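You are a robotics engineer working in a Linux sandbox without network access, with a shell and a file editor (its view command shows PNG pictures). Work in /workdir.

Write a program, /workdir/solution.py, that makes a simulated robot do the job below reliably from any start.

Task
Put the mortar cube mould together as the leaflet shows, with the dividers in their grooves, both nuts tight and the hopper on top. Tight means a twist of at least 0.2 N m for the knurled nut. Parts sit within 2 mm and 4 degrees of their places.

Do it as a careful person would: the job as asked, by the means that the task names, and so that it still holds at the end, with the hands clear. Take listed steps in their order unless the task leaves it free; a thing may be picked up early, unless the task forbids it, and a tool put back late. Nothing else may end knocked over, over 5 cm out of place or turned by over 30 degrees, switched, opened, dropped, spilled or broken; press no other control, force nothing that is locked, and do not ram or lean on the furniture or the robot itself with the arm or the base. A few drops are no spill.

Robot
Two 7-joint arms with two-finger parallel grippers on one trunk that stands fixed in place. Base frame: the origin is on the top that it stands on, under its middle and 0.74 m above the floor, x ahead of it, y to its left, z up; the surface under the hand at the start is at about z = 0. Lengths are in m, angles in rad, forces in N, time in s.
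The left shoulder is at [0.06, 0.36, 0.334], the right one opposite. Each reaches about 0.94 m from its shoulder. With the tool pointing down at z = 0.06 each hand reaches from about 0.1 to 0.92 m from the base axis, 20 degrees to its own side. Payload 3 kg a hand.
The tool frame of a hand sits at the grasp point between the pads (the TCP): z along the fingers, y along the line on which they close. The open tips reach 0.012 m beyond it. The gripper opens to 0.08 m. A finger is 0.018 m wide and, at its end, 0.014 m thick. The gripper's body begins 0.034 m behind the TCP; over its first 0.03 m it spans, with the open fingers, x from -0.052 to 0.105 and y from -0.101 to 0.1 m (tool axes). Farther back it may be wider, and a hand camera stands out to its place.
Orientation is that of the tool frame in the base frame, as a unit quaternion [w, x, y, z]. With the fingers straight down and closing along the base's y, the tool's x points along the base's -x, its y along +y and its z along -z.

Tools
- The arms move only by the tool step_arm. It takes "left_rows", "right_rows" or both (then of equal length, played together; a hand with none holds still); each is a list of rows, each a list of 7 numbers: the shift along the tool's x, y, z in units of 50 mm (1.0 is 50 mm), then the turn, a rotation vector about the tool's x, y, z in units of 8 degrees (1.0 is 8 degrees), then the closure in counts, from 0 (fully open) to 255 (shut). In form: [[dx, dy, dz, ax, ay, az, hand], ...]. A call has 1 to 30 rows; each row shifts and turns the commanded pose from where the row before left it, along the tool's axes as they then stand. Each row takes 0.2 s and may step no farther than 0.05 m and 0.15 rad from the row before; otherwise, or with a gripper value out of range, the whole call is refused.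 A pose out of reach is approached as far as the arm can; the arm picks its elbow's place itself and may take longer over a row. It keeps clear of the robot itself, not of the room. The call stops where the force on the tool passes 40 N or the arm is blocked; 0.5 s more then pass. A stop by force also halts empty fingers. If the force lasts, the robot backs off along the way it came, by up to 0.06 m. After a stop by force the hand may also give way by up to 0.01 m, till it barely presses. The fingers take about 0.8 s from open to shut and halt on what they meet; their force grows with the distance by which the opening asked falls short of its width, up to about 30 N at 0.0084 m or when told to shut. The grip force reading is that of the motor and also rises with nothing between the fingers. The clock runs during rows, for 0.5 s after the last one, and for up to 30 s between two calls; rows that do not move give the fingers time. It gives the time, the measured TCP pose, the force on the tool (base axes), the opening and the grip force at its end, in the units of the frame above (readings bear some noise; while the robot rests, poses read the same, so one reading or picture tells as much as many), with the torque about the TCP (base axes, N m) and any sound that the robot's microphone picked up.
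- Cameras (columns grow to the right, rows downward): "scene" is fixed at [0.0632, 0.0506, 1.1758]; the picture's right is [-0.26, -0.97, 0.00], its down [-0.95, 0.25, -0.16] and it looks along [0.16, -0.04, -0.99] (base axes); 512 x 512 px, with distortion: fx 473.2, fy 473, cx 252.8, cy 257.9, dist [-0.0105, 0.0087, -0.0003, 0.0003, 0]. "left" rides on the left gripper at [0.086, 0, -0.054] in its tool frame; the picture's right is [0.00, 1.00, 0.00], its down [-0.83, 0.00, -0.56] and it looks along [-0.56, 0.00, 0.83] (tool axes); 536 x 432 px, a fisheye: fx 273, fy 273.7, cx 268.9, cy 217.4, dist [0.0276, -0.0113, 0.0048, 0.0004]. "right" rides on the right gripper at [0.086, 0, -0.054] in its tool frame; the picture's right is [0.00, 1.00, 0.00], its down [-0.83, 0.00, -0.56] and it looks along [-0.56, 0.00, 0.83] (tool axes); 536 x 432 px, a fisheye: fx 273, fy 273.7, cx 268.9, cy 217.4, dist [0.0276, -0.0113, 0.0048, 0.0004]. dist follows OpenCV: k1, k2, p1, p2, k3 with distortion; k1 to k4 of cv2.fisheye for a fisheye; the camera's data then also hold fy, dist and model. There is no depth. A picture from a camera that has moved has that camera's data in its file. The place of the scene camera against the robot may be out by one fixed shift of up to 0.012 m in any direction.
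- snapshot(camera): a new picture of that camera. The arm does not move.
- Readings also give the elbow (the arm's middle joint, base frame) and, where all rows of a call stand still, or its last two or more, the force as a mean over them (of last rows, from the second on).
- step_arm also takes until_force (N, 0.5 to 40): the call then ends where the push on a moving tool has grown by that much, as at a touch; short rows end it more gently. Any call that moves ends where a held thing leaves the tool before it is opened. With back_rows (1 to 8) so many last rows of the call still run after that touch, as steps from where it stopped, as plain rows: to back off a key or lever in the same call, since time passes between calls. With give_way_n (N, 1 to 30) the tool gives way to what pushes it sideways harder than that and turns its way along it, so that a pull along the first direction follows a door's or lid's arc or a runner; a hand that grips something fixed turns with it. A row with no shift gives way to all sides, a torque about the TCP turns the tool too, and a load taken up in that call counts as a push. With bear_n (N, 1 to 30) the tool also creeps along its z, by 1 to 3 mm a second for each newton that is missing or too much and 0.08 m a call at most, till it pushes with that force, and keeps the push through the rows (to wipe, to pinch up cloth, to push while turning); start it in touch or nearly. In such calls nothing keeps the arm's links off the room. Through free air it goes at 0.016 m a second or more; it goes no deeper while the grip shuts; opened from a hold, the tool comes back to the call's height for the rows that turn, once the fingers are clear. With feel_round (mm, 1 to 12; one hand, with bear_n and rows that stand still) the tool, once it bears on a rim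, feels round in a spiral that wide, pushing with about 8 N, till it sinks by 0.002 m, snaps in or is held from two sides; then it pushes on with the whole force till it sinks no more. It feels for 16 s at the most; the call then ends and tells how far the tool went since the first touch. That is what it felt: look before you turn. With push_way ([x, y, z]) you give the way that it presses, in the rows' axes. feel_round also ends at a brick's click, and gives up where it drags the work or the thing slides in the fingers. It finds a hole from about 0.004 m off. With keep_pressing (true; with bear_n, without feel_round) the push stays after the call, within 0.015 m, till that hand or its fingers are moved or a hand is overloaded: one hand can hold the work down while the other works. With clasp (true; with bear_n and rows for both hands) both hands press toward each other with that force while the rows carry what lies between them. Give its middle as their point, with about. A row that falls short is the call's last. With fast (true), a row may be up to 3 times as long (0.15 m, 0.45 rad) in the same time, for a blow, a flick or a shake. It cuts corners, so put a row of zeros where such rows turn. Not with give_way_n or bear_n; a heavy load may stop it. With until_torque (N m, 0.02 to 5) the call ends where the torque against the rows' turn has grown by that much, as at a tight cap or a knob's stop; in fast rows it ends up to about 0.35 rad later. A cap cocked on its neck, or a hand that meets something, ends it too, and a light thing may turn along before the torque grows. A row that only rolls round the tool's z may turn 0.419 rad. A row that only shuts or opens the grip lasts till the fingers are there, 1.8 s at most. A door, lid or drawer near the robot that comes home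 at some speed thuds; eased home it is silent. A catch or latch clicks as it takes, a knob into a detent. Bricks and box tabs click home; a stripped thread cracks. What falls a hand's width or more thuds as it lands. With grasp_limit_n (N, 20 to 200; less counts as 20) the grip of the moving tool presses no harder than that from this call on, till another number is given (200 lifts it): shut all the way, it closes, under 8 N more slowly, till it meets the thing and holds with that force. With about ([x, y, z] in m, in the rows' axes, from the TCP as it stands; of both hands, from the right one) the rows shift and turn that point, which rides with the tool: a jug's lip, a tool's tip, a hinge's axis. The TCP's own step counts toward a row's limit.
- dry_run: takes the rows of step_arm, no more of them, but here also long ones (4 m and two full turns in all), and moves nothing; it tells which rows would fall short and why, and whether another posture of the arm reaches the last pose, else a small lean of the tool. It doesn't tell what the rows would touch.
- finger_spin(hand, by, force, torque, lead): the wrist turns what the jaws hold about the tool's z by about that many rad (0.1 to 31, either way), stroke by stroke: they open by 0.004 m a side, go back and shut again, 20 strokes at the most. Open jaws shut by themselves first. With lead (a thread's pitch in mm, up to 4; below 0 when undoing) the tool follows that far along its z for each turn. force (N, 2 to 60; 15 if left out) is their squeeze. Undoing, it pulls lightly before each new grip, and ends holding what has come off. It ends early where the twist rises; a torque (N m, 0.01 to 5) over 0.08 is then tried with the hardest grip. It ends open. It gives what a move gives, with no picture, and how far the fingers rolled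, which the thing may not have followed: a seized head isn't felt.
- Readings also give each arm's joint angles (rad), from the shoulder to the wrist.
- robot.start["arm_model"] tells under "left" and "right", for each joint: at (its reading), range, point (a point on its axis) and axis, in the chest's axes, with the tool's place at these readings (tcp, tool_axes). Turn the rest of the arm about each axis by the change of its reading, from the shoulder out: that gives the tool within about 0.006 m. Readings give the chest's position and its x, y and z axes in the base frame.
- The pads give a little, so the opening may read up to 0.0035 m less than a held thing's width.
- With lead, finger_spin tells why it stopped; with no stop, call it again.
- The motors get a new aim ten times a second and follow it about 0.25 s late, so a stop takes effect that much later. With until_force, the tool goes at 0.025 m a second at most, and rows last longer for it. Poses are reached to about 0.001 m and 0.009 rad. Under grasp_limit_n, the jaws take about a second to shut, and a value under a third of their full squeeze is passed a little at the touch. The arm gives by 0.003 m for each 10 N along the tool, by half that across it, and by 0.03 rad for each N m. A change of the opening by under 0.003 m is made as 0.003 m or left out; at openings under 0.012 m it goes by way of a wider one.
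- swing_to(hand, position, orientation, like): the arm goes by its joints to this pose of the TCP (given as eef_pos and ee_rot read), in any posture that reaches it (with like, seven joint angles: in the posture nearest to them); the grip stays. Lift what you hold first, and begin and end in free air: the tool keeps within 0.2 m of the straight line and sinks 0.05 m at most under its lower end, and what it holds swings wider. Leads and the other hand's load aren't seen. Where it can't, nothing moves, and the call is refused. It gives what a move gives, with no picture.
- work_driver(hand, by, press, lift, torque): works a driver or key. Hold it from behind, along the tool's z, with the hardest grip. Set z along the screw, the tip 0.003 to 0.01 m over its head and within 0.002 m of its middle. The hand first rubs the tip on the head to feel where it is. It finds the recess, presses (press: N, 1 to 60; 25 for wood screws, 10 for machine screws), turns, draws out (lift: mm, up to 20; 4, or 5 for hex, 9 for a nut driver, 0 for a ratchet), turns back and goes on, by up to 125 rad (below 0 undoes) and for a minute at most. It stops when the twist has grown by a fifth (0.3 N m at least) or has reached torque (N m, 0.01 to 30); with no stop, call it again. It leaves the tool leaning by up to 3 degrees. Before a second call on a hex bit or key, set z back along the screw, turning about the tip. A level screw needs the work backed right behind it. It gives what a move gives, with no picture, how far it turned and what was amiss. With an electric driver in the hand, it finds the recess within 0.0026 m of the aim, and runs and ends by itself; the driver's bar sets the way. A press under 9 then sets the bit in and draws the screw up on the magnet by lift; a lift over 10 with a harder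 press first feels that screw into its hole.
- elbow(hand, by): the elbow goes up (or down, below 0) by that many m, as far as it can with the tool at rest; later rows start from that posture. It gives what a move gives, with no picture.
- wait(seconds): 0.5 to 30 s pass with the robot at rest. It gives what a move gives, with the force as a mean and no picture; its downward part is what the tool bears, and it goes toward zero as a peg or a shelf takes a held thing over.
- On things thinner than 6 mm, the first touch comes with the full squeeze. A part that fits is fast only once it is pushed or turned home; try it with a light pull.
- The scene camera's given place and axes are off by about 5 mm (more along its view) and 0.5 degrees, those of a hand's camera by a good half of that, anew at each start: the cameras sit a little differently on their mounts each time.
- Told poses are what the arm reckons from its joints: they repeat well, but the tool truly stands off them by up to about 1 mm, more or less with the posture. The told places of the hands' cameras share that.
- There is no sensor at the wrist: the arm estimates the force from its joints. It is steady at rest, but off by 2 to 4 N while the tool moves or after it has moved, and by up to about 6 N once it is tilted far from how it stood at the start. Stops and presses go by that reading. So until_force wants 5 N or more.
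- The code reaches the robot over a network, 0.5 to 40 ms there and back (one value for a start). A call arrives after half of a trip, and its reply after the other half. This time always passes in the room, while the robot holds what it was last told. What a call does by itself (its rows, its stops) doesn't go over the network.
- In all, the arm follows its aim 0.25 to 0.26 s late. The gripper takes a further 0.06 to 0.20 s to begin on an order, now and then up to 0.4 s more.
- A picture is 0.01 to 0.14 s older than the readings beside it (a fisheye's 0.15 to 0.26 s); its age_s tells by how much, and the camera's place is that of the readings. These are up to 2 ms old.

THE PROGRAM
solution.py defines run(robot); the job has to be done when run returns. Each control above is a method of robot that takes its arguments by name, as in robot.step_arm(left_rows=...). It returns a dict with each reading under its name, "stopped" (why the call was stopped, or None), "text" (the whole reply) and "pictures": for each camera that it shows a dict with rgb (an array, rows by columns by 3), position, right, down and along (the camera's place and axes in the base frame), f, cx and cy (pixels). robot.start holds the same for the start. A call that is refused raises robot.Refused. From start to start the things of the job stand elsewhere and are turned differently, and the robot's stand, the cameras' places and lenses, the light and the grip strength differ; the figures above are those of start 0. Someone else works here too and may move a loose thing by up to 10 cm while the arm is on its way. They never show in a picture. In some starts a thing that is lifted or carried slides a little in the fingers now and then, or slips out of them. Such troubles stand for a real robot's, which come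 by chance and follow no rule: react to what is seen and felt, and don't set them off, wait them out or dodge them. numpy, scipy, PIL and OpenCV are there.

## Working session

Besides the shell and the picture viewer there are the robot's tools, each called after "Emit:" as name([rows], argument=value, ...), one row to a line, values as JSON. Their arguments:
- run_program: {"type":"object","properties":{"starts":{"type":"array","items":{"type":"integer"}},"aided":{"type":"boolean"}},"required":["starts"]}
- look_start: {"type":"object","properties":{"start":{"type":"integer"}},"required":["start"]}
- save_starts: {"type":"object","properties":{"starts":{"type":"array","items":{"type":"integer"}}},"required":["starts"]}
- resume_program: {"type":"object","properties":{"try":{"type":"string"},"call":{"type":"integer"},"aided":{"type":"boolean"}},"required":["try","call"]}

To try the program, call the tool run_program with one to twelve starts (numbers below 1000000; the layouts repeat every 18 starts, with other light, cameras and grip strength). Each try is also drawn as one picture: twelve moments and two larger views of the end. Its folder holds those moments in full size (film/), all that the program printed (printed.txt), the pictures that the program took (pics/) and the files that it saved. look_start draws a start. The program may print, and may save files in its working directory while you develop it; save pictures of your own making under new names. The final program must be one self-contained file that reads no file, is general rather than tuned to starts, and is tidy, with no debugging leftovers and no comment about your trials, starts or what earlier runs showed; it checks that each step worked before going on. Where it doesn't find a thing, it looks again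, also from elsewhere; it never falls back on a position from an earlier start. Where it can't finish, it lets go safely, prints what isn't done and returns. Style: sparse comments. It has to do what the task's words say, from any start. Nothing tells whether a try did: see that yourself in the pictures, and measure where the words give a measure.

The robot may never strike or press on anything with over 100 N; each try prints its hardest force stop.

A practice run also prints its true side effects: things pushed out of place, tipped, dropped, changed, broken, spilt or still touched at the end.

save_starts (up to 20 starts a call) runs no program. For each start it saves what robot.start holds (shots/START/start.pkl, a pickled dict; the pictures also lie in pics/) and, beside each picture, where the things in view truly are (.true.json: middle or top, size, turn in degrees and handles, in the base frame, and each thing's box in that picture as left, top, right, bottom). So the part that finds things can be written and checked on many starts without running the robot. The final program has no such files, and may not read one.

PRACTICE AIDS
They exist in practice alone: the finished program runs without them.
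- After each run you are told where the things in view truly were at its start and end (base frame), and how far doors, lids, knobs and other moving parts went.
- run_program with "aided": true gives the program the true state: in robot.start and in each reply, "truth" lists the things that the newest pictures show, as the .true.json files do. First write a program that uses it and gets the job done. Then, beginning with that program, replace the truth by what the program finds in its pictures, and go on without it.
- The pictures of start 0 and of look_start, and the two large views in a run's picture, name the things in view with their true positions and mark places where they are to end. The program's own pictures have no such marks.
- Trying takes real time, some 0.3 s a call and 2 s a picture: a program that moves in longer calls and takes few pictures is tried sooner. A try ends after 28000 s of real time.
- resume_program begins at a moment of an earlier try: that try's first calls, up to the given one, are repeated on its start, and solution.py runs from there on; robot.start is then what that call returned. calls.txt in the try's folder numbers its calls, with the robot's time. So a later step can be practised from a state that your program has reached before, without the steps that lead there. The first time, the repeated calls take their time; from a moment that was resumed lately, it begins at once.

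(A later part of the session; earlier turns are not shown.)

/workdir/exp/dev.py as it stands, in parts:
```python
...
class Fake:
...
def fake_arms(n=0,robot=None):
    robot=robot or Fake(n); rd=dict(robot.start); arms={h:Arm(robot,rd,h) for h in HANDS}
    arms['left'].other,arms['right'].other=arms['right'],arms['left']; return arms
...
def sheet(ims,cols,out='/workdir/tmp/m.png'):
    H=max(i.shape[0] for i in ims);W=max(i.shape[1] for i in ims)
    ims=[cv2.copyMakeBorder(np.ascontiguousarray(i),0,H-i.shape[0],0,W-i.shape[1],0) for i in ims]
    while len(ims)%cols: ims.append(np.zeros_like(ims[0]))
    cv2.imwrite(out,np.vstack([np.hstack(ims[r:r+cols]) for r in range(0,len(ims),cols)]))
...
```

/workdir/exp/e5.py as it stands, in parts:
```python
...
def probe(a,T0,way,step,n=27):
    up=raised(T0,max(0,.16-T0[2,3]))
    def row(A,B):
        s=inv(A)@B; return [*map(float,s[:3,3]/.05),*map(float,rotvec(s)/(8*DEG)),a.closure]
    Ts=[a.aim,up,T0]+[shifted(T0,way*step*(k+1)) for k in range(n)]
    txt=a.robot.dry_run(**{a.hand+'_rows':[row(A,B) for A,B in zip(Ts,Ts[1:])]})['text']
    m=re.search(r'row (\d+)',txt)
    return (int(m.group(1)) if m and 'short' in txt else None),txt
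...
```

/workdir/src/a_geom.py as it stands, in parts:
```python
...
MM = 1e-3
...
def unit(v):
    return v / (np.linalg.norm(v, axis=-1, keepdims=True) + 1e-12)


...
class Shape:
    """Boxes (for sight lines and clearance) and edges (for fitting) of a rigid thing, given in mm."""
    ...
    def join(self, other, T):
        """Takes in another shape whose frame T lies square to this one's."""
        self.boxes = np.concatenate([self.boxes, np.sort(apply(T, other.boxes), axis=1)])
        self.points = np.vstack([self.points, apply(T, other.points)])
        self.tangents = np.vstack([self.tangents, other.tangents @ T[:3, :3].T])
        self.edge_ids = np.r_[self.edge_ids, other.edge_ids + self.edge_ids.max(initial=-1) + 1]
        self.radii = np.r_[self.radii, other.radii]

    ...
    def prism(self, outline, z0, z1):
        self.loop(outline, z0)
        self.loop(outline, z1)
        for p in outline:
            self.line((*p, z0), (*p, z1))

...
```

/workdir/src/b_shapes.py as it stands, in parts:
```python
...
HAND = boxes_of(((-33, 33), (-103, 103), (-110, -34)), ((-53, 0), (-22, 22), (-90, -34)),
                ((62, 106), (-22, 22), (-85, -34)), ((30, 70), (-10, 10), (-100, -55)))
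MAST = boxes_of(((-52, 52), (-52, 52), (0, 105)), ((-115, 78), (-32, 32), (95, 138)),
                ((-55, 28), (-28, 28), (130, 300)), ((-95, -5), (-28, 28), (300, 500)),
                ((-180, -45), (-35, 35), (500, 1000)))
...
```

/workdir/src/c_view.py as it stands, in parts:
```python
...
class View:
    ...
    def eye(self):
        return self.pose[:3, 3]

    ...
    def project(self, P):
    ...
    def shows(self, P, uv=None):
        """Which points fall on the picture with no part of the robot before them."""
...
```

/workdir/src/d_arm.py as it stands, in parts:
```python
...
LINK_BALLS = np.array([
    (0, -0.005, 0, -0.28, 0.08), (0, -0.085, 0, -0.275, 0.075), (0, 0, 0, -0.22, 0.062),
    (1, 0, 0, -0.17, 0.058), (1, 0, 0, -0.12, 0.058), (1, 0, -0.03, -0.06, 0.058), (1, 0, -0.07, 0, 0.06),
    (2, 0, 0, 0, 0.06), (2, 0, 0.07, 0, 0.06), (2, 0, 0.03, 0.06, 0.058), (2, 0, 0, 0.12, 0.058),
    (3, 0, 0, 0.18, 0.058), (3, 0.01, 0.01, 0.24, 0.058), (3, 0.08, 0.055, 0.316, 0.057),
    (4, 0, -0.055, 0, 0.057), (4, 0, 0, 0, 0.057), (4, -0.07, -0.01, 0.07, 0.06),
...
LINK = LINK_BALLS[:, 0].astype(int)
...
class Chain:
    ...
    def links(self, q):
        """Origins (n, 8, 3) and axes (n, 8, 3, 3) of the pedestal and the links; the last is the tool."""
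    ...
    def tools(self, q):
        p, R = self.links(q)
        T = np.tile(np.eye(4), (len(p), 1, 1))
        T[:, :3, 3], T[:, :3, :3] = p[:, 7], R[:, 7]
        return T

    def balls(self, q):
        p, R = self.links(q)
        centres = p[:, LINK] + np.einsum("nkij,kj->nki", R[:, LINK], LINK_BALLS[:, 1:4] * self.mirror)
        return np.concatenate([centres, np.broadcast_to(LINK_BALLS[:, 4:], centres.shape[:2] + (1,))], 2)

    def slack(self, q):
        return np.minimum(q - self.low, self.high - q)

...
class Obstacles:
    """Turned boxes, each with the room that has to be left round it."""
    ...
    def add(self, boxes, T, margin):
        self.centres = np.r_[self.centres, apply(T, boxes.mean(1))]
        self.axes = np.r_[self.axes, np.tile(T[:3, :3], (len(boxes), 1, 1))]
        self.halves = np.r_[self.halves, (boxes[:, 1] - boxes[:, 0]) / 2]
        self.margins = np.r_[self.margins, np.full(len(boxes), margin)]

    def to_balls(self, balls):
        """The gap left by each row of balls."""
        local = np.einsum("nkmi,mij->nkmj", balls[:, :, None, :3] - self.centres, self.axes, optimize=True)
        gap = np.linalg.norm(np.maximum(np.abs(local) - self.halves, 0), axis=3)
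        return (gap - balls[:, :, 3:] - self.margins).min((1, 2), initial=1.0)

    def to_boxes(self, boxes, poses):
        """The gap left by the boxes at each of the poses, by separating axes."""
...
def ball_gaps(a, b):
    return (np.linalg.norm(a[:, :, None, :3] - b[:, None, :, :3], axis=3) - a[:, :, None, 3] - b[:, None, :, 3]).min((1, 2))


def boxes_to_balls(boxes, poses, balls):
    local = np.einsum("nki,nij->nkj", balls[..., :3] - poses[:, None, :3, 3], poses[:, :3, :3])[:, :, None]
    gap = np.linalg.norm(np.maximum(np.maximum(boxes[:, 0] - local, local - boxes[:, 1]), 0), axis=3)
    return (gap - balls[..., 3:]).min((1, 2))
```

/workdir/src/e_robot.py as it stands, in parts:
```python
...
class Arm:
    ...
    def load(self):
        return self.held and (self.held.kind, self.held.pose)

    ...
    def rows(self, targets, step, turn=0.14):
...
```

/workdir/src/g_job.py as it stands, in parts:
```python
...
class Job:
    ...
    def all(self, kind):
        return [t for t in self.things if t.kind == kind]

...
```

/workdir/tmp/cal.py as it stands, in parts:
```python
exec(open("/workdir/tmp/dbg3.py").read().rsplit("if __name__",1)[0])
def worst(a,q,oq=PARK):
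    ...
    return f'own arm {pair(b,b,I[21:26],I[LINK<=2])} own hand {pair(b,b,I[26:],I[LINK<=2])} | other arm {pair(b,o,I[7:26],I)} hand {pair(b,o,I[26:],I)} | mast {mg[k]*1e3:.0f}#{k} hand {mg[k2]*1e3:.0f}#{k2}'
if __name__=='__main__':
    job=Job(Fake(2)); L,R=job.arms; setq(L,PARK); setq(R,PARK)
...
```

Emit:
run_program(starts=[13,17,9,14])

```text
start 13: the program crashed; ended at 865 s after 583 calls; force stops 0; side effects: none; picture: runs/013_start13/film.png
truly, at the start (base frame, m): mould base middle [0.44, -0.185, 0.038], turned -178.0 degrees; mould middle wall middle [0.23, -0.25, 0.02], turned -99.0 degrees; mould side wall middle [0.14, 0.109, 0.02], turned -23.0 degrees; mould side wall middle [0.238, -0.498, 0.02], turned 102.0 degrees; mould divider middle [0.397, 0.17, 0.026], turned -97.0 degrees; mould divider middle [0.392, 0.132, 0.026], turned -97.0 degrees; mould divider middle [0.387, 0.095, 0.026], turned -97.0 degrees; mould divider middle [0.382, 0.057, 0.026], turned -97.0 degrees; clamp bar middle [0.574, 0.204, 0.009], turned -76.0 degrees; mould divider middle [0.369, -0.341, 0.026], turned -85.0 degrees; mould divider middle [0.373, -0.379, 0.026], turned -85.0 degrees; mould divider middle [0.376, -0.417, 0.026], turned -85.0 degrees; mould divider middle [0.38, -0.455, 0.026], turned -85.0 degrees; clamp bar middle [0.61, 0.155, 0.009], turned 96.0 degrees; filling hopper middle [0.503, -0.363, 0.02], turned -88.0 degrees; knurled nut middle [0.281, 0.098, 0.009], turned -130.0 degrees
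truly, at the end (base frame, m): mould base middle [0.44, -0.185, 0.038], turned -178.0 degrees; mould middle wall middle [0.23, -0.25, 0.02], turned -99.0 degrees; mould side wall middle [0.14, 0.109, 0.02], turned -23.0 degrees; mould side wall middle [0.238, -0.498, 0.02], turned 102.0 degrees; mould divider middle [0.397, 0.17, 0.026], turned -97.0 degrees; mould divider middle [0.392, 0.132, 0.026], turned -97.0 degrees; mould divider middle [0.387, 0.095, 0.026], turned -97.0 degrees; mould divider middle [0.382, 0.057, 0.026], turned -97.0 degrees; clamp bar middle [0.574, 0.204, 0.009], turned -76.0 degrees; mould divider middle [0.369, -0.341, 0.026], turned -85.0 degrees; mould divider middle [0.373, -0.379, 0.026], turned -85.0 degrees; mould divider middle [0.376, -0.417, 0.026], turned -85.0 degrees; mould divider middle [0.38, -0.455, 0.026], turned -85.0 degrees; clamp bar middle [0.61, 0.155, 0.009], turned 96.0 degrees; filling hopper middle [0.503, -0.363, 0.02], turned -88.0 degrees; knurled nut middle [0.281, 0.098, 0.009], turned -130.0 degrees
Traceback (most recent call last):
  File "solution.py", line 1695, in run
    a=job.arms[block%2]; side=np.sign(a.chain.shoulder[1]); job.park(a); job.park(a.other)
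                                                            ~~~~~~~~^^^
  File "solution.py", line 1400, in park
    arm.travel(PARK, self.room(arm, parked=False))
    ~~~~~~~~~~^^^^^^^^^^^^^^^^^^^^^^^^^^^^^^^^^^^^
  File "solution.py", line 1201, in travel
    self.swing(posture)
    ~~~~~~~~~~^^^^^^^^^
  File "solution.py", line 1188, in swing
    reply = self.call("swing_to", hand=self.hand, position=T[:3, 3].tolist(),
  File "solution.py", line 1623, in _logged
    r = _call(self, name, **kw)
  File "solution.py", line 1142, in call
    raise Trouble(f"the {self.hand} arm refused: {refusal}") from None
<run_path>.Trouble: the right arm refused: it found no way there; nothing moved

start 17: the program crashed; ended at 542 s after 356 calls; force stops 0; side effects: none; picture: runs/013_start17/film.png
truly, at the start (base frame, m): mould base middle [0.409, -0.161, 0.038], turned -79.0 degrees; mould middle wall middle [0.143, -0.061, 0.02], turned -50.0 degrees; mould side wall middle [0.181, 0.191, 0.02], turned -161.0 degrees; mould side wall middle [0.311, -0.486, 0.02], turned -47.0 degrees; mould divider middle [0.35, 0.138, 0.026], turned -92.0 degrees; mould divider middle [0.349, 0.1, 0.026], turned -92.0 degrees; mould divider middle [0.348, 0.062, 0.026], turned -92.0 degrees; mould divider middle [0.347, 0.024, 0.026], turned -92.0 degrees; clamp bar middle [0.227, -0.272, 0.009], turned 89.0 degrees; mould divider middle [0.41, -0.362, 0.026], turned -77.0 degrees; mould divider middle [0.418, -0.399, 0.026], turned -77.0 degrees; mould divider middle [0.426, -0.436, 0.026], turned -77.0 degrees; mould divider middle [0.435, -0.473, 0.026], turned -77.0 degrees; clamp bar middle [0.538, 0.134, 0.009], turned -97.0 degrees; filling hopper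 middle [0.542, -0.414, 0.02], turned 102.0 degrees; knurled nut middle [0.217, -0.198, 0.009], turned 34.0 degrees
truly, at the end (base frame, m): mould base middle [0.409, -0.161, 0.038], turned -79.0 degrees; mould middle wall middle [0.143, -0.061, 0.02], turned -50.0 degrees; mould side wall middle [0.181, 0.191, 0.02], turned -161.0 degrees; mould side wall middle [0.311, -0.486, 0.02], turned -47.0 degrees; mould divider middle [0.35, 0.138, 0.026], turned -92.0 degrees; mould divider middle [0.349, 0.1, 0.026], turned -92.0 degrees; mould divider middle [0.348, 0.062, 0.026], turned -92.0 degrees; mould divider middle [0.347, 0.024, 0.026], turned -92.0 degrees; clamp bar middle [0.227, -0.272, 0.009], turned 89.0 degrees; mould divider middle [0.41, -0.362, 0.026], turned -77.0 degrees; mould divider middle [0.418, -0.399, 0.026], turned -77.0 degrees; mould divider middle [0.426, -0.436, 0.026], turned -77.0 degrees; mould divider middle [0.435, -0.473, 0.026], turned -77.0 degrees; clamp bar middle [0.538, 0.134, 0.009], turned -97.0 degrees; filling hopper middle [0.542, -0.414, 0.02], turned 102.0 degrees; knurled nut middle [0.217, -0.198, 0.009], turned 34.0 degrees
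Traceback (most recent call last):
  File "solution.py", line 1695, in run
    a=job.arms[block%2]; side=np.sign(a.chain.shoulder[1]); job.park(a); job.park(a.other)
                                                            ~~~~~~~~^^^
  File "solution.py", line 1400, in park
    arm.travel(PARK, self.room(arm, parked=False))
    ~~~~~~~~~~^^^^^^^^^^^^^^^^^^^^^^^^^^^^^^^^^^^^
  File "solution.py", line 1201, in travel
    self.swing(posture)
    ~~~~~~~~~~^^^^^^^^^
  File "solution.py", line 1188, in swing
    reply = self.call("swing_to", hand=self.hand, position=T[:3, 3].tolist(),
  File "solution.py", line 1623, in _logged
    r = _call(self, name, **kw)
  File "solution.py", line 1142, in call
    raise Trouble(f"the {self.hand} arm refused: {refusal}") from None
<run_path>.Trouble: the right arm refused: it found no way there; nothing moved

start 9: the program crashed; ended at 776 s after 491 calls; force stops 0; side effects: none; picture: runs/013_start9/film.png
truly, at the start (base frame, m): mould base middle [0.371, -0.099, 0.038], turned -1.0 degrees; mould middle wall middle [0.175, -0.107, 0.02], turned -85.0 degrees; mould side wall middle [0.16, 0.174, 0.02], turned -91.0 degrees; mould side wall middle [0.109, -0.112, 0.02], turned 100.0 degrees; mould divider middle [0.328, 0.164, 0.026], turned -65.0 degrees; mould divider middle [0.344, 0.129, 0.026], turned -65.0 degrees; mould divider middle [0.361, 0.095, 0.026], turned -65.0 degrees; mould divider middle [0.377, 0.061, 0.026], turned -65.0 degrees; clamp bar middle [0.575, 0.248, 0.009], turned -171.0 degrees; mould divider middle [0.299, -0.284, 0.026], turned -101.0 degrees; mould divider middle [0.292, -0.322, 0.026], turned -101.0 degrees; mould divider middle [0.285, -0.359, 0.026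], turned -101.0 degrees; mould divider middle [0.278, -0.396, 0.026], turned -101.0 degrees; clamp bar middle [0.471, 0.064, 0.009], turned -14.0 degrees; filling hopper middle [0.419, -0.34, 0.02], turned -92.0 degrees; knurled nut middle [0.319, 0.309, 0.009], turned -158.0 degrees
truly, at the end (base frame, m): mould base middle [0.371, -0.099, 0.038], turned -1.0 degrees; mould middle wall middle [0.175, -0.107, 0.02], turned -85.0 degrees; mould side wall middle [0.16, 0.174, 0.02], turned -91.0 degrees; mould side wall middle [0.109, -0.112, 0.02], turned 100.0 degrees; mould divider middle [0.328, 0.164, 0.026], turned -65.0 degrees; mould divider middle [0.344, 0.129, 0.026], turned -65.0 degrees; mould divider middle [0.361, 0.095, 0.026], turned -65.0 degrees; mould divider middle [0.377, 0.061, 0.026], turned -65.0 degrees; clamp bar middle [0.575, 0.248, 0.009], turned -171.0 degrees; mould divider middle [0.278, -0.396, 0.026], turned -101.0 degrees; clamp bar middle [0.471, 0.064, 0.009], turned -14.0 degrees; filling hopper middle [0.419, -0.34, 0.02], turned -92.0 degrees; knurled nut middle [0.319, 0.309, 0.009], turned -158.0 degrees; knurled nut middle [0.241, 0.08, 0.009], turned 177.0 degrees; divider holder middle [0.353, 0.112, 0.009], turned -65.0 degrees
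Traceback (most recent call last):
  File "solution.py", line 1695, in run
    a=job.arms[block%2]; side=np.sign(a.chain.shoulder[1]); job.park(a); job.park(a.other)
                                                            ~~~~~~~~^^^
  File "solution.py", line 1400, in park
    arm.travel(PARK, self.room(arm, parked=False))
    ~~~~~~~~~~^^^^^^^^^^^^^^^^^^^^^^^^^^^^^^^^^^^^
  File "solution.py", line 1201, in travel
    self.swing(posture)
    ~~~~~~~~~~^^^^^^^^^
  File "solution.py", line 1188, in swing
    reply = self.call("swing_to", hand=self.hand, position=T[:3, 3].tolist(),
  File "solution.py", line 1623, in _logged
    r = _call(self, name, **kw)
  File "solution.py", line 1142, in call
    raise Trouble(f"the {self.hand} arm refused: {refusal}") from None
<run_path>.Trouble: the left arm refused: it found no way there; nothing moved

start 14: the program crashed; ended at 578 s after 373 calls; force stops 0; side effects: none; picture: runs/013_start14/film.png
truly, at the start (base frame, m): mould base middle [0.402, 0.063, 0.038], turned -107.0 degrees; mould middle wall middle [0.248, 0.124, 0.02], turned -99.0 degrees; mould side wall middle [0.483, 0.486, 0.02], turned -174.0 degrees; mould side wall middle [0.093, 0.079, 0.02], turned 79.0 degrees; mould divider middle [0.37, 0.356, 0.026], turned -111.0 degrees; mould divider middle [0.356, 0.32, 0.026], turned -111.0 degrees; mould divider middle [0.343, 0.285, 0.026], turned -111.0 degrees; mould divider middle [0.329, 0.249, 0.026], turned -111.0 degrees; clamp bar middle [0.245, 0.42, 0.009], turned 171.0 degrees; mould divider middle [0.278, -0.135, 0.026], turned -109.0 degrees; mould divider middle [0.266, -0.171, 0.026], turned -109.0 degrees; mould divider middle [0.253, -0.206, 0.026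], turned -109.0 degrees; mould divider middle [0.24, -0.242, 0.026], turned -109.0 degrees; clamp bar middle [0.503, 0.231, 0.009], turned 67.0 degrees; filling hopper middle [0.415, -0.239, 0.02], turned 49.0 degrees; knurled nut middle [0.538, 0.303, 0.009], turned 129.0 degrees
truly, at the end (base frame, m): mould base middle [0.402, 0.063, 0.038], turned -107.0 degrees; mould middle wall middle [0.248, 0.124, 0.02], turned -99.0 degrees; mould side wall middle [0.483, 0.486, 0.02], turned -174.0 degrees; mould side wall middle [0.093, 0.079, 0.02], turned 79.0 degrees; mould divider middle [0.37, 0.356, 0.026], turned -111.0 degrees; mould divider middle [0.356, 0.32, 0.026], turned -111.0 degrees; mould divider middle [0.343, 0.285, 0.026], turned -111.0 degrees; mould divider middle [0.329, 0.249, 0.026], turned -111.0 degrees; clamp bar middle [0.294, 0.4, 0.009], turned 168.0 degrees; mould divider middle [0.253, -0.206, 0.026], turned -109.0 degrees; mould divider middle [0.24, -0.242, 0.026], turned -109.0 degrees; clamp bar middle [0.503, 0.231, 0.009], turned 67.0 degrees; filling hopper middle [0.415, -0.239, 0.02], turned 49.0 degrees; knurled nut middle [0.538, 0.303, 0.009], turned 129.0 degrees; knurled nut middle [0.642, 0.279, 0.009], turned 135.0 degrees; divider holder middle [0.259, -0.188, 0.009], turned -109.0 degrees
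Traceback (most recent call last):
  File "solution.py", line 1695, in run
    a=job.arms[block%2]; side=np.sign(a.chain.shoulder[1]); job.park(a); job.park(a.other)
                                                            ~~~~~~~~^^^
  File "solution.py", line 1400, in park
    arm.travel(PARK, self.room(arm, parked=False))
    ~~~~~~~~~~^^^^^^^^^^^^^^^^^^^^^^^^^^^^^^^^^^^^
  File "solution.py", line 1201, in travel
    self.swing(posture)
    ~~~~~~~~~~^^^^^^^^^
  File "solution.py", line 1188, in swing
    reply = self.call("swing_to", hand=self.hand, position=T[:3, 3].tolist(),
  File "solution.py", line 1623, in _logged
    r = _call(self, name, **kw)
  File "solution.py", line 1142, in call
    raise Trouble(f"the {self.hand} arm refused: {refusal}") from None
<run_path>.Trouble: the right arm refused: it found no way there; nothing moved
```

```bash
cd /workdir && export OMP_NUM_THREADS=1 && cat > tmp/cal2.py <<'EOF'
exec(open("/workdir/tmp/cal.py").read().rsplit("if __name__",1)[0])
job=Job(Fake(2)); A={a.hand:a for a in job.arms}
D=[d for f in sorted(glob.glob('/workdir/runs/01[34]*/probe.pkl')) for d in pickle.load(open(f,'rb'))]
def gaps(a,q,oq):
    b=a.chain.balls(q)[0]; o=a.other.chain.balls(oq)[0]; T=a.chain.tools(q)
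    m=Obstacles(); m.add(MAST,np.eye(4),0); I=np.arange(len(LINK))
    def pair(A,B,ia,ib):
        g=np.linalg.norm(A[ia][:,None,:3]-B[ib][None,:,:3],axis=2)-A[ia][:,None,3]-B[ib][None,:,3]
        i,j=np.unravel_index(np.argmin(g),g.shape); return g[i,j],f'{ia[i]}-{ib[j]}'
    mg=[m.to_balls(b[None,[k]])[0] for k in I]; k=np.argmin(mg[:26]); k2=26+np.argmin(mg[26:])
    return {'ownarm':pair(b,b,I[19:26],I[LINK<=2]),'ownhand':pair(b,b,I[26:],I[LINK<=2]),'otharm':pair(b,o,I[7:26],I),'othhand':pair(b,o,I[26:],I),'mastarm':(mg[k],k),'masthand':(mg[k2],k2)}
if __name__=='__main__':
    print(len(D)); rows=[]
    for d in D:
        a=A[d['hand']]; q=d['qs'][-1]; g=gaps(a,q,d['oq'])
        near=' '.join(f'{k}:{v[0]*1e3:.0f}({v[1]})' for k,v in sorted(g.items(),key=lambda kv:kv[1][0])[:3] if v[0]<.05)
        why=(d['why'] or '').replace('the arm would meet the ','')[:12]+('|STOP' if d['stopped'] else '')
        rows.append(f"{why:14} {near:60} n{len(d['qs'])} z{d['tool'][2,3]*1e3:.0f} oq{d['oq'][0]:.1f} sl{a.chain.slack(q).min():.2f}")
    print('\n'.join(sorted(rows)))
EOF
python tmp/cal2.py; for s in 13 17 9 14; do grep -c REFUSED runs/013_start$s/log.txt; done
```

```text
180
               mastarm:-11(21) masthand:28(26)                              n8 z90 oq-0.6 sl0.58
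               mastarm:-13(21) masthand:0(29)                               n8 z50 oq-0.6 sl0.55
               mastarm:-13(21) masthand:1(26)                               n8 z90 oq-1.4 sl0.49
               mastarm:-13(21) masthand:10(26)                              n8 z90 oq-0.6 sl0.51
               mastarm:-14(21) masthand:21(27)                              n8 z29 oq-0.6 sl0.41
               mastarm:-14(21) masthand:30(27)                              n8 z90 oq-1.5 sl0.52
               mastarm:-14(21) masthand:42(28)                              n8 z90 oq-0.6 sl0.60
               mastarm:-15(21) masthand:-8(29)                              n8 z90 oq-1.5 sl0.43
               mastarm:-16(21) masthand:-7(28)                              n8 z90 oq-0.6 sl0.33
               mastarm:-17(21) masthand:37(28)                              n8 z90 oq-1.5 sl0.51
               mastarm:-18(23) masthand:36(27)                              n8 z90 oq-1.4 sl0.63
               mastarm:-20(20) masthand:10(32)                              n8 z91 oq-1.4 sl0.71
               mastarm:-20(21) masthand:-13(28)                             n8 z89 oq-0.6 sl0.08
               mastarm:-20(21) masthand:0(26)                               n8 z90 oq-1.4 sl0.28
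               mastarm:-26(21) masthand:46(26)                              n8 z90 oq-1.4 sl0.59
               mastarm:-29(21) masthand:-25(27)                             n8 z90 oq-0.6 sl0.23
               mastarm:-33(23) masthand:6(27)                               n8 z90 oq-0.6 sl0.19
               mastarm:-41(21) masthand:-13(26)                             n8 z90 oq-0.6 sl0.24
               masthand:-11(28) mastarm:16(21)                              n8 z90 oq-0.6 sl0.20
               masthand:-11(32)                                             n8 z89 oq-0.6 sl0.40
               masthand:-12(26)                                             n8 z90 oq-1.4 sl0.05
               masthand:-13(29) mastarm:-10(21)                             n8 z89 oq-0.6 sl0.32
               masthand:-14(29) mastarm:-11(21)                             n8 z90 oq-2.2 sl0.44
               masthand:-14(32) mastarm:49(21)                              n8 z89 oq-0.6 sl0.53
               masthand:-15(26)                                             n8 z90 oq-1.4 sl0.27
               masthand:-17(28) mastarm:-1(21)                              n8 z90 oq-2.2 sl0.26
               masthand:-18(26) mastarm:43(21)                              n8 z90 oq-1.4 sl0.49
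               masthand:-18(29) mastarm:-9(22)                              n8 z49 oq-1.5 sl0.21
               masthand:-19(27) mastarm:11(25)                              n8 z50 oq-0.6 sl0.32
               masthand:-19(29) mastarm:25(25)                              n8 z30 oq-1.4 sl0.11
               masthand:-2(26) ownarm:13(20-8)                              n8 z90 oq-1.4 sl0.06
               masthand:-20(28) mastarm:-16(21)                             n8 z90 oq-1.4 sl0.51
               masthand:-20(28) mastarm:19(21)                              n8 z50 oq-1.4 sl0.18
               masthand:-20(29) mastarm:25(25)                              n8 z30 oq-1.4 sl0.29
               masthand:-21(28) mastarm:-11(25)                             n8 z30 oq-0.6 sl0.29
               masthand:-22(26) mastarm:-14(25)                             n8 z30 oq-0.6 sl0.54
               masthand:-22(26) mastarm:6(21)                               n8 z90 oq-0.6 sl0.31
               masthand:-22(27) mastarm:-3(21)                              n8 z89 oq-0.6 sl0.37
               masthand:-25(32)                                             n8 z90 oq-0.6 sl0.29
               masthand:-26(28) mastarm:-23(22)                             n8 z30 oq-1.4 sl0.27
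               masthand:-26(28) mastarm:-7(21)                              n8 z90 oq-1.4 sl0.61
               masthand:-26(28) mastarm:-9(21)                              n8 z90 oq-0.6 sl0.50
               masthand:-27(28) mastarm:2(21)                               n8 z90 oq-0.6 sl0.19
               masthand:-28(27) mastarm:20(24)                              n8 z90 oq-1.4 sl0.26
               masthand:-28(29) mastarm:26(25)                              n8 z30 oq-0.6 sl0.24
               masthand:-29(27) mastarm:8(21)                               n8 z90 oq-0.6 sl0.36
               masthand:-29(28) mastarm:32(25)                              n8 z30 oq-0.6 sl0.12
               masthand:-30(26) mastarm:35(25)                              n8 z89 oq-0.6 sl0.34
               masthand:-32(28) mastarm:-21(21)                             n8 z90 oq-0.6 sl0.51
               masthand:-33(27) mastarm:-14(25)                             n8 z30 oq-2.2 sl0.44
               masthand:-34(26) mastarm:5(21)                               n8 z90 oq-0.6 sl0.35
               masthand:-35(26) mastarm:-26(21)                             n8 z50 oq-1.4 sl0.50
               masthand:-37(26) ownarm:36(20-8) mastarm:49(25)              n8 z90 oq-1.4 sl0.12
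               masthand:-37(28) mastarm:-7(21)                              n8 z30 oq-0.6 sl0.39
               masthand:-37(28) mastarm:2(21)                               n8 z30 oq-1.4 sl0.60
               masthand:-40(28) mastarm:-2(21)                              n8 z90 oq-0.6 sl0.52
               otharm:16(21-8) othhand:18(29-3)                             n8 z90 oq-0.6 sl0.17
joint 4, 6 a   ownhand:29(28-0) ownarm:46(22-8)                             n4 z30 oq-1.4 sl0.00
other arm      otharm:10(23-8)                                              n6 z49 oq-0.6 sl1.02
other arm      otharm:12(23-8) mastarm:35(20)                               n6 z50 oq-0.6 sl0.95
other arm      otharm:13(23-8) othhand:36(26-0)                             n5 z30 oq-1.4 sl0.48
other arm      otharm:14(21-8)                                              n5 z90 oq-0.6 sl0.46
other arm      otharm:14(23-8)                                              n4 z90 oq-1.4 sl0.67
other arm      otharm:14(23-8) othhand:38(26-3)                             n6 z90 oq-0.6 sl0.44
other arm      otharm:15(21-8) othhand:41(28-2)                             n5 z90 oq-0.6 sl0.42
other arm      otharm:15(21-8) othhand:42(26-2)                             n5 z90 oq-0.6 sl0.41
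other arm      otharm:16(23-8) mastarm:32(21)                               n7 z90 oq-0.6 sl0.85
other arm      otharm:17(23-8) mastarm:32(21)                               n6 z90 oq-0.6 sl0.85
other arm      otharm:17(23-8) othhand:38(26-2)                             n7 z90 oq-0.6 sl0.68
other arm      otharm:19(21-8)                                              n7 z90 oq-0.6 sl0.82
other arm      otharm:19(23-8)                                              n3 z49 oq-1.4 sl1.01
other arm      otharm:20(23-8)                                              n4 z90 oq-1.5 sl1.12
other arm      otharm:20(23-8) mastarm:29(21) othhand:39(26-2)              n6 z90 oq-0.6 sl0.84
other arm      otharm:22(23-8) mastarm:45(19)                               n4 z90 oq-1.4 sl0.44
other arm      otharm:24(21-8)                                              n4 z90 oq-1.4 sl0.41
other arm      otharm:24(23-8) othhand:40(29-2)                             n3 z90 oq-1.4 sl0.66
other arm      otharm:27(21-8) othhand:32(28-2)                             n7 z90 oq-1.4 sl0.41
other arm      otharm:3(23-8)                                               n6 z90 oq-0.6 sl0.92
other arm      otharm:4(23-8) othhand:46(26-2)                              n7 z90 oq-0.6 sl0.59
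other arm      otharm:7(23-8) othhand:34(28-2)                              n5 z90 oq-0.6 sl1.11
other arm      otharm:9(23-5) mastarm:38(13) othhand:42(28-0)               n8 z50 oq-2.2 sl1.09
robot's body   mastarm:-15(23) masthand:37(26)                              n6 z50 oq-0.6 sl0.12
robot's body   mastarm:-21(22) masthand:18(26)                              n8 z90 oq-0.6 sl0.17
robot's body   mastarm:18(20) othhand:23(28-0)                              n6 z30 oq-2.2 sl0.25
robot's body   mastarm:29(20) othhand:31(26-0) otharm:34(23-8)              n3 z50 oq-0.6 sl0.87
robot's body   mastarm:34(21) othhand:38(28-2)                              n3 z90 oq-1.4 sl0.46
robot's body   masthand:-25(27) mastarm:-14(21)                             n8 z50 oq-1.4 sl0.60
robot's body   masthand:-32(27) mastarm:-29(23)                             n8 z30 oq-2.2 sl0.56
robot's body   otharm:23(23-8) othhand:37(28-3)                             n5 z90 oq-0.6 sl0.97
robot's body   otharm:24(21-8) othhand:39(28-2)                             n4 z90 oq-0.6 sl0.62
robot's body   otharm:26(23-8) othhand:37(29-2)                             n4 z89 oq-1.4 sl0.19
robot's body   otharm:27(23-8) othhand:37(28-2) mastarm:46(19)              n3 z90 oq-0.6 sl0.89
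robot's body   otharm:33(21-8) othhand:35(29-2)                             n2 z92 oq-0.6 sl0.11
robot's body   othhand:12(28-0) mastarm:33(20) otharm:46(23-5)              n5 z30 oq-2.2 sl1.00
robot's body   othhand:17(26-0) otharm:25(23-8) mastarm:38(21)              n6 z30 oq-0.6 sl0.61
robot's body   othhand:19(28-0) mastarm:35(20) otharm:36(23-8)              n6 z30 oq-1.4 sl1.01
robot's body   othhand:21(28-0)                                             n5 z30 oq-0.6 sl0.32
robot's body   othhand:21(31-0) mastarm:49(23)                              n4 z50 oq-1.4 sl0.85
robot's body   othhand:22(26-0) mastarm:36(20)                              n3 z30 oq-2.2 sl0.87
robot's body   othhand:22(26-0) mastarm:36(20) otharm:41(23-8)              n4 z30 oq-0.6 sl0.91
robot's body   othhand:23(26-0)                                             n6 z30 oq-1.4 sl0.88
robot's body   othhand:23(28-0) otharm:25(21-8)                             n5 z30 oq-0.6 sl0.48
robot's body   othhand:24(26-0) otharm:32(23-8) mastarm:47(13)              n5 z31 oq-1.4 sl1.05
robot's body   othhand:24(28-0) otharm:28(21-8)                             n6 z30 oq-0.6 sl0.65
robot's body   othhand:25(28-0)                                             n3 z50 oq-1.4 sl0.55
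robot's body   othhand:26(26-0) mastarm:34(21)                              n4 z50 oq-0.6 sl0.37
robot's body   othhand:26(28-0) mastarm:46(13)                              n4 z30 oq-0.6 sl0.73
robot's body   othhand:26(29-0) masthand:38(26) mastarm:45(21)              n3 z30 oq-0.6 sl0.31
robot's body   othhand:28(32-0) otharm:35(21-8)                             n2 z50 oq-1.4 sl0.73
robot's body   othhand:29(29-0) mastarm:38(21)                              n4 z30 oq-1.4 sl0.68
robot's body   othhand:30(26-0) mastarm:49(21)                              n3 z50 oq-1.4 sl0.84
robot's body   othhand:30(26-0) otharm:42(21-8)                             n5 z50 oq-0.6 sl0.77
robot's body   othhand:30(28-0) otharm:38(21-8)                             n3 z50 oq-0.6 sl0.73
robot's body   othhand:30(29-2) mastarm:31(21)                              n2 z50 oq-0.6 sl0.79
robot's body   othhand:32(26-0) otharm:42(21-8)                             n5 z50 oq-0.6 sl0.49
robot's body   othhand:33(28-0)                                             n4 z50 oq-1.4 sl1.07
robot's body   othhand:36(26-2) mastarm:46(22)                              n4 z90 oq-1.4 sl0.42
robot's body   othhand:36(29-2)                                             n3 z91 oq-1.4 sl0.34
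robot's body   othhand:37(29-2) otharm:41(23-8)                             n3 z90 oq-1.4 sl0.42
robot's body   othhand:38(26-2) otharm:39(23-8)                             n4 z90 oq-1.5 sl1.01
robot's body   othhand:39(28-3) mastarm:49(19)                              n2 z90 oq-1.4 sl0.91
robot's body   ownarm:12(20-8)                                              n5 z90 oq-1.5 sl0.10
robot's body   ownarm:14(23-8) ownhand:42(26-2)                             n4 z90 oq-0.6 sl0.16
robot's body   ownarm:15(20-8)                                              n2 z93 oq-0.6 sl0.12
robot's body   ownarm:15(23-8) masthand:37(28)                              n6 z90 oq-0.6 sl0.14
robot's body   ownarm:16(23-8)                                              n4 z90 oq-1.4 sl0.15
robot's body   ownarm:18(23-6) ownhand:47(28-0)                             n6 z50 oq-0.6 sl0.14
robot's body   ownarm:19(20-6) ownhand:22(28-0)                             n5 z50 oq-0.6 sl0.11
robot's body   ownarm:19(20-8) ownhand:33(28-0)                             n2 z50 oq-0.6 sl0.16
robot's body   ownarm:20(20-8) ownhand:32(28-0)                             n2 z50 oq-2.2 sl0.17
robot's body   ownarm:24(20-8) ownhand:24(28-0)                             n3 z50 oq-1.4 sl0.12
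robot's body   ownarm:26(23-6)                                              n4 z49 oq-0.6 sl0.15
robot's body   ownarm:44(23-8) ownhand:44(26-2)                             n3 z90 oq-1.4 sl0.21
robot's body   ownhand:10(28-0)                                             n4 z30 oq-0.6 sl0.14
robot's body   ownhand:11(28-0)                                             n5 z30 oq-0.6 sl0.14
robot's body   ownhand:11(28-0)                                             n6 z30 oq-1.4 sl0.12
robot's body   ownhand:12(26-0)                                             n4 z30 oq-0.6 sl0.14
robot's body   ownhand:12(28-0) ownarm:19(20-6)                             n7 z30 oq-0.6 sl0.09
robot's body   ownhand:13(26-0)                                             n4 z30 oq-1.4 sl0.14
robot's body   ownhand:13(29-0)                                             n5 z30 oq-1.5 sl0.13
robot's body   ownhand:13(29-0)                                             n7 z30 oq-0.6 sl0.12
robot's body   ownhand:14(26-1)                                             n4 z30 oq-0.6 sl0.16
robot's body   ownhand:14(28-0)                                             n6 z30 oq-0.6 sl0.14
robot's body   ownhand:14(28-0) ownarm:45(20-6)                             n5 z50 oq-0.6 sl0.14
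robot's body   ownhand:14(29-0)                                             n3 z30 oq-0.6 sl0.15
robot's body   ownhand:15(26-0)                                             n6 z30 oq-0.6 sl0.12
robot's body   ownhand:15(28-0)                                             n4 z30 oq-1.4 sl0.15
robot's body   ownhand:15(29-0)                                             n4 z30 oq-0.6 sl0.13
robot's body   ownhand:15(29-0)                                             n6 z30 oq-1.4 sl0.01
robot's body   ownhand:16(28-1)                                             n6 z30 oq-1.4 sl0.12
robot's body   ownhand:17(26-0)                                             n6 z30 oq-0.6 sl0.13
robot's body   ownhand:17(26-0)                                             n6 z50 oq-0.6 sl0.14
robot's body   ownhand:17(26-1)                                             n3 z30 oq-1.4 sl0.13
robot's body   ownhand:17(26-1)                                             n4 z30 oq-1.4 sl0.14
robot's body   ownhand:17(28-0)                                             n3 z30 oq-0.6 sl0.15
robot's body   ownhand:17(29-0)                                             n6 z30 oq-1.4 sl0.11
robot's body   ownhand:21(26-0) masthand:46(29)                             n5 z30 oq-0.6 sl0.13
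robot's body   ownhand:22(26-0)                                             n3 z30 oq-1.4 sl0.16
robot's body   ownhand:22(28-0) ownarm:39(20-6)                             n5 z30 oq-0.6 sl0.24
robot's body   ownhand:23(28-0) ownarm:26(20-6)                             n5 z30 oq-0.6 sl0.18
robot's body   ownhand:24(26-0) masthand:44(29) ownarm:44(23-8)             n4 z30 oq-1.4 sl0.14
robot's body   ownhand:24(26-0) ownarm:32(21-4)                             n3 z30 oq-1.4 sl0.12
robot's body   ownhand:24(26-0) ownarm:35(21-3)                             n3 z50 oq-0.6 sl0.14
robot's body   ownhand:24(29-0)                                             n3 z30 oq-2.2 sl0.18
robot's body   ownhand:24(29-0)                                             n4 z30 oq-2.2 sl0.14
robot's body   ownhand:26(28-0) ownarm:28(20-6)                             n5 z30 oq-1.4 sl0.15
robot's body   ownhand:26(28-0) ownarm:36(20-6)                             n4 z30 oq-1.4 sl0.17
robot's body   ownhand:27(28-0)                                             n4 z50 oq-0.6 sl0.22
robot's body   ownhand:27(29-0)                                             n3 z30 oq-0.6 sl0.25
robot's body   ownhand:28(29-0)                                             n5 z30 oq-0.6 sl0.15
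robot's body   ownhand:30(29-0)                                             n4 z30 oq-2.2 sl0.27
robot's body   ownhand:34(29-0) mastarm:37(21)                              n4 z50 oq-1.4 sl0.09
robot's body   ownhand:6(26-0)                                              n5 z30 oq-0.6 sl0.14
robot's body   ownhand:6(26-0)                                              n5 z31 oq-0.6 sl0.17
robot's body   ownhand:6(26-0)                                              n8 z29 oq-1.4 sl0.10
robot's body   ownhand:6(28-0)                                              n5 z30 oq-0.6 sl0.13
robot's body   ownhand:7(26-0)                                              n6 z30 oq-1.4 sl0.11
robot's body   ownhand:8(26-0)                                              n6 z30 oq-0.6 sl0.12
|STOP          ownarm:19(20-8) ownhand:35(28-0)                             n4 z50 oq-1.4 sl0.13
|STOP          ownarm:7(20-6) ownhand:30(26-0)                              n5 z50 oq-1.4 sl0.10
3
1
1
3
```

```bash
cd /workdir && export OMP_NUM_THREADS=1 && cat > tmp/cal3.py <<'EOF'
exec(open("/workdir/tmp/cal2.py").read().rsplit("if __name__",1)[0])
# fit the balls of trunk and wrist and the hand's boxes to where the controller stopped
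S=[]
for d in D:
    a=A[d['hand']]; g=gaps(a,d['qs'][-1],d['oq']); mast=min(g['mastarm'][0],g['masthand'][0])<-.01
    for k,q in enumerate(d['qs']):
        last=k==len(d['qs'])-1
        blocked=last and bool(d['why']) and 'meet' in d['why'] and not mast
        if not last and k<len(d['qs'])-2: continue
        S.append((a,q,d['oq'],blocked))
P=np.array([a.chain.links(q)[0][0] for a,q,o,b in S]); Rr=np.array([a.chain.links(q)[1][0] for a,q,o,b in S])
Po=np.array([a.other.chain.links(o)[0][0] for a,q,o,b in S]); Ro=np.array([a.other.chain.links(o)[1][0] for a,q,o,b in S])
M=np.array([a.chain.mirror for a,*_ in S]); Mo=np.array([a.other.chain.mirror for a,*_ in S]); B=np.array([s[3] for s in S])
tools=np.array([a.chain.tools(q)[0] for a,q,o,b in S])
def balls(L,P,R,M):
    c=P[:,LINK]+np.einsum('nkij,nkj->nki',R[:,LINK],L[None,:,1:4]*M[:,None]); return np.concatenate([c,np.broadcast_to(L[:,4:],c.shape[:2]+(1,))],2)
def model(L,H):
    b=balls(L,P,Rr,M); o=balls(L,Po,Ro,Mo); trunk=np.concatenate([b[:,LINK<=2],o[:,LINK<=2]],1)
    return np.array([ball_gaps(b[:,19:26],trunk),boxes_to_balls(H,tools,trunk)])
FREE=[0,1,2,3,4,5,6,7,8,19,20,21,22,23,24,25]
def unpack(v):
    L=LINK_BALLS.copy(); L[FREE,1:]+=v[:len(FREE)*4].reshape(-1,4)*MM
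    return L,HAND+v[len(FREE)*4:-1].reshape(HAND.shape)*MM,v[-1]*MM
def res(v):
    L,H,m=unpack(v); g=(model(L,H).min(0)-m)/MM
    return np.r_[np.where(B,g-2,np.minimum(g,0))/2.5,v[:-1]/7]
g=model(LINK_BALLS,HAND); w=g.argmin(0)
for k in (0,1): print('before',k,np.percentile(g.min(0)[B&(w==k)]*1e3,[0,10,50,90,100]),(B&(w==k)).sum())
v=least_squares(res,np.r_[np.zeros(len(FREE)*4+HAND.size),20.],loss='soft_l1',diff_step=None,x_scale=5).x
L,H,m=unpack(v); g=model(L,H); w=g.argmin(0)
for k in (0,1): print('after',k,np.percentile(g.min(0)[B&(w==k)]*1e3,[0,10,50,90,100]),(B&(w==k)).sum())
print('margin',m,'free min',np.percentile(g.min(0)[~B]*1e3,[0,5,20]))
np.set_printoptions(precision=0)
for i in FREE: print(i,LINK[i],LINK_BALLS[i,1:]*1e3,L[i,1:]*1e3)
print((H*1e3).reshape(-1,6),(HAND*1e3).reshape(-1,6))
m=Obstacles(); m.add(MAST,np.eye(4),0); out=[]
for d in D:
    a=A[d['hand']]; q=d['qs'][-1]; T=a.chain.tools(q); hg=m.to_boxes(HAND,T)[0]; ag=m.to_balls(a.chain.balls(q)[:,7:26])[0]
    if min(hg,ag)<-.012 : out.append(f"{'B' if d['why'] else ''}{hg*1e3:.0f}/{ag*1e3:.0f}")
print(' '.join(out))
EOF
python tmp/cal3.py; grep -B2 REFUSED runs/013_start*/log.txt | cut -c1-230 | head -30
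```

```text
before 0 [ 3.16 10.46 17.56 25.97 39.21] 41
before 1 [-3.36  7.07 20.15 30.3  37.13] 75
after 0 [16.91 17.82 19.5  21.71 29.44] 28
after 1 [15.21 17.26 19.51 21.93 24.98] 88
margin 0.017599334401980367 free min [16.72 18.3  20.38]
0 0 [  -5.    0. -280.   80.] [   3.    7. -283.   79.]
1 0 [ -85.    0. -275.   75.] [ -84.    1. -275.   75.]
2 0 [   0.    0. -220.   62.] [   5.    6. -220.   75.]
3 1 [   0.    0. -170.   58.] [  -0.   -0. -170.   58.]
4 1 [   0.    0. -120.   58.] [  -0.    0. -120.   58.]
5 1 [  0. -30. -60.  58.] [  3. -31. -60.  55.]
6 1 [  0. -70.   0.  60.] [ -8. -75.  -6.  60.]
7 2 [ 0.  0.  0. 60.] [ 0. -0. -0. 60.]
8 2 [ 0. 70.  0. 60.] [-6. 70.  8. 59.]
19 5 [   0.   80. -130.   40.] [   0.   80. -130.   40.]
20 5 [  0.  90. -70.  40.] [ -3.  86. -71.  37.]
21 5 [ 0. 70.  0. 57.] [ 0. 72. -1. 58.]
22 6 [ 0.  0.  0. 52.] [ 0.  0.  0. 52.]
23 6 [-88.   0. -30.  50.] [-88.  -4. -35.  47.]
24 6 [-88.   0.  20.  48.] [-88.   0.  20.  48.]
25 6 [-88.   0.  70.  48.] [-88.  -0.  70.  48.]
[[ -17. -103. -107.   20.  103.  -40.]
 [ -50.  -20.  -90.   -0.   22.  -34.]
 [  62.  -17.  -85.  109.   16.  -49.]
 [  30.  -10. -100.   70.   10.  -55.]] [[ -33. -103. -110.   33.  103.  -34.]
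 [ -53.  -22.  -90.    0.   22.  -34.]
 [  62.  -22.  -85.  106.   22.  -34.]
 [  30.  -10. -100.   70.   10.  -55.]]
-31/5 17/-14 -27/-11 -14/6 -15/-3 -31/32 -22/43 -35/2 -4/-20 31/-18 -20/25 B-34/-14 40/-26 -19/25 -23/-14 B-37/-29 -12/-11 -24/-21 -19/-14 -32/-2 -14/-9 14/-13 B27/-15 -24/11 -14/8 -15/-7 6/-20 -7/-20 -25/26 40/-14 -15/-10 -35/35 -0/-33 -35/-7 5/-13 -18/-23 -35/-26 -37/49 -14/2 B13/-21 -18/54 -18/-41 -10/-16 -13/-29 -17/-9 -15/20 -12/19 -14/-16 20/-14 -10/-15 34/-17 -5/-13
runs/013_start13/log.txt-c229 337s swing_to r n=0  p=[391.2 18.1 243.3] F=[-0.6 2.2 -0.9] Tz=-0.44 w=0.0304 J=[0.21 -0.10 0.58 2.49 0.95 0.61 0.09] dq=0.07
runs/013_start13/log.txt-c230 339s swing_to r n=0  p=[264.1 235.5 214.8] F=[-0.1 -1.1 -0.3] Tz=-0.26 w=0.0304 J=[0.44 0.55 0.81 1.85 -0.03 0.94 0.69] dq=0.01
runs/013_start13/log.txt:!! REFUSED swing_to the right arm refused: it found no way there; nothing moved
--
runs/013_start13/log.txt-c433 645s swing_to r n=0  p=[439.9 -123.6 302.3] F=[1.4 0.7 0.5] Tz=-0.11 w=0.0304 J=[0.47 -0.21 0.09 2.36 0.02 1.09 0.29] dq=0.00
runs/013_start13/log.txt-c434 647s swing_to r n=0  p=[387.5 216.5 196.3] F=[0.8 -0.7 0.6] Tz=-0.07 w=0.0304 J=[0.58 0.58 0.58 1.71 -0.50 1.02 -0.03] dq=0.01
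runs/013_start13/log.txt:!! REFUSED swing_to the right arm refused: it found no way there; nothing moved
--
runs/013_start13/log.txt-c581 862s step_arm l n=5  p=[144.7 -192.4 110.7] F=[0.2 0.7 -0.5] Tz=-0.15 w=0.0301
runs/013_start13/log.txt-c582 864s swing_to r n=0  p=[99.7 -683.7 617.1] F=[-0.6 -0.4 0.2] Tz=-0.11 w=0.0304 J=[-1.34 -0.60 -0.06 1.90 -0.04 1.84 -0.55] dq=0.06
runs/013_start13/log.txt:!! REFUSED swing_to the right arm refused: it found no way there; nothing moved
--
runs/013_start14/log.txt-c135 200s swing_to r n=0  p=[374.2 78.3 302.7] F=[1.1 0.1 -2.3] Tz=0.1 w=0.0296 J=[0.97 -0.14 0.02 2.50 0.77 0.27 -2.61] dq=0.01
runs/013_start14/log.txt-c136 201s swing_to r n=0  p=[463.4 -149.7 303.5] F=[0.4 1.2 -1.4] Tz=-0.07 w=0.0296 J=[1.22 -0.44 -0.56 2.66 1.73 -0.08 -1.80] dq=0.11
runs/013_start14/log.txt:!! REFUSED swing_to the right arm refused: it found no way there; nothing moved
--
runs/013_start14/log.txt-c252 377s swing_to r n=0  p=[82.9 -685.2 616.1] F=[1.8 -0.4 0.3] Tz=-0.1 w=0.0296 J=[-1.45 -0.60 -0.03 1.90 -0.02 1.84 -0.58] dq=0.05
runs/013_start14/log.txt-c253 379s swing_to l n=0  p=[529.8 159.0 413.5] F=[-0.7 1.2 0.5] Tz=0.04 w=0.03 J=[0.24 -0.15 0.19 2.03 -0.08 1.28 -0.94] dq=0.02
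runs/013_start14/log.txt:!! REFUSED swing_to the left arm refused: it found no way there; nothing moved
--
runs/013_start14/log.txt-c371 577s step_arm l n=1 until_force=10 p=[190.2 -200.8 89.7] F=[0.3 0.6 0.6] Tz=-0.07 w=0.03 | left hand out of reach, approached as far as the arm can: row 1 (row 1: the arm would meet the robot's body; 
runs/013_start14/log.txt-c372 578s step_arm l n=4  p=[192.2 -197.4 170.6] F=[0.4 0.5 -0.9] Tz=-0.06 w=0.03 | stops so far: 1
runs/013_start14/log.txt:!! REFUSED swing_to the right arm refused: it found no way there; nothing moved
--
runs/013_start17/log.txt-c354 539s step_arm l n=4  p=[228.0 -257.9 130.6] F=[-1.7 -1.7 0.4] Tz=-0.08 w=0.0295 | stops so far: 1
runs/013_start17/log.txt-c355 542s swing_to r n=0  p=[288.8 -694.0 598.0] F=[-0.6 -0.6 -2.5] Tz=-0.04 w=0.0302 J=[-1.67 -0.72 0.64 2.04 -0.18 1.42 -0.42] dq=0.07 | stops so far: 1
runs/013_start17/log.txt:!! REFUSED swing_to the right arm refused: it found no way there; nothing moved
--
runs/013_start9/log.txt-c489 774s step_arm r n=1 until_force=10 p=[283.4 352.7 90.5] F=[-3.4 1.9 -0.8] Tz=0.01 w=0.0307 | right hand out of reach, approached as far as the arm can: row 1 (row 1: the arm would meet the other arm; s
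runs/013_start9/log.txt-c490 776s step_arm r n=4  p=[302.8 351.8 169.2] F=[-2.3 2.0 -0.1] Tz=-0.05 w=0.0307
```

```bash
cd /workdir && export OMP_NUM_THREADS=1 && cat > tmp/mast.py <<'EOF'
exec(open('/workdir/exp/dev.py').read())
arms=fake_arms(2); c=[]
for f in sorted(glob.glob('/workdir/runs/007_start2/s*.pkl')+glob.glob('/workdir/runs/010_start26/s*.pkl')+glob.glob('/workdir/runs/010_start18/s*.pkl')+glob.glob('/workdir/runs/010_start21/s0[0-4]*.pkl')):
    v=load(f,arms); P=np.array([[0,0,.02],[0,0,.12],[.07,0,.12]])
    if v.shows(P).all(): c.append((np.linalg.norm(v.eye-P[1])+.3*abs(unit(v.eye-P[1])[2]),f,v))
c.sort(key=lambda t:t[0]); ims=[]
s=Shape(3)
for b in MAST[:3]/MM: s.prism([(b[0,0],b[0,1]),(b[1,0],b[0,1]),(b[1,0],b[1,1]),(b[0,0],b[1,1])],b[0,2],b[1,2])
for d,f,v in c[:8:2]:
    print(f,v.eye); im=cv2.resize(v.rgb.astype(np.uint8)[...,::-1],None,fx=1.5,fy=1.5,interpolation=cv2.INTER_CUBIC)
    for uv in v.project(s.points): cv2.circle(im,tuple((uv*1.5).astype(int)),0,(0,255,0),-1)
    ims.append(im[::-1,::-1])
sheet(ims,2)
EOF
python tmp/mast.py
```

```text
Traceback (most recent call last):
  File "/workdir/tmp/mast.py", line 4, in <module>
    v=load(f,arms); P=np.array([[0,0,.02],[0,0,.12],[.07,0,.12]])
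  File "<string>", line 15, in load
TypeError: tuple indices must be integers or slices, not str
```

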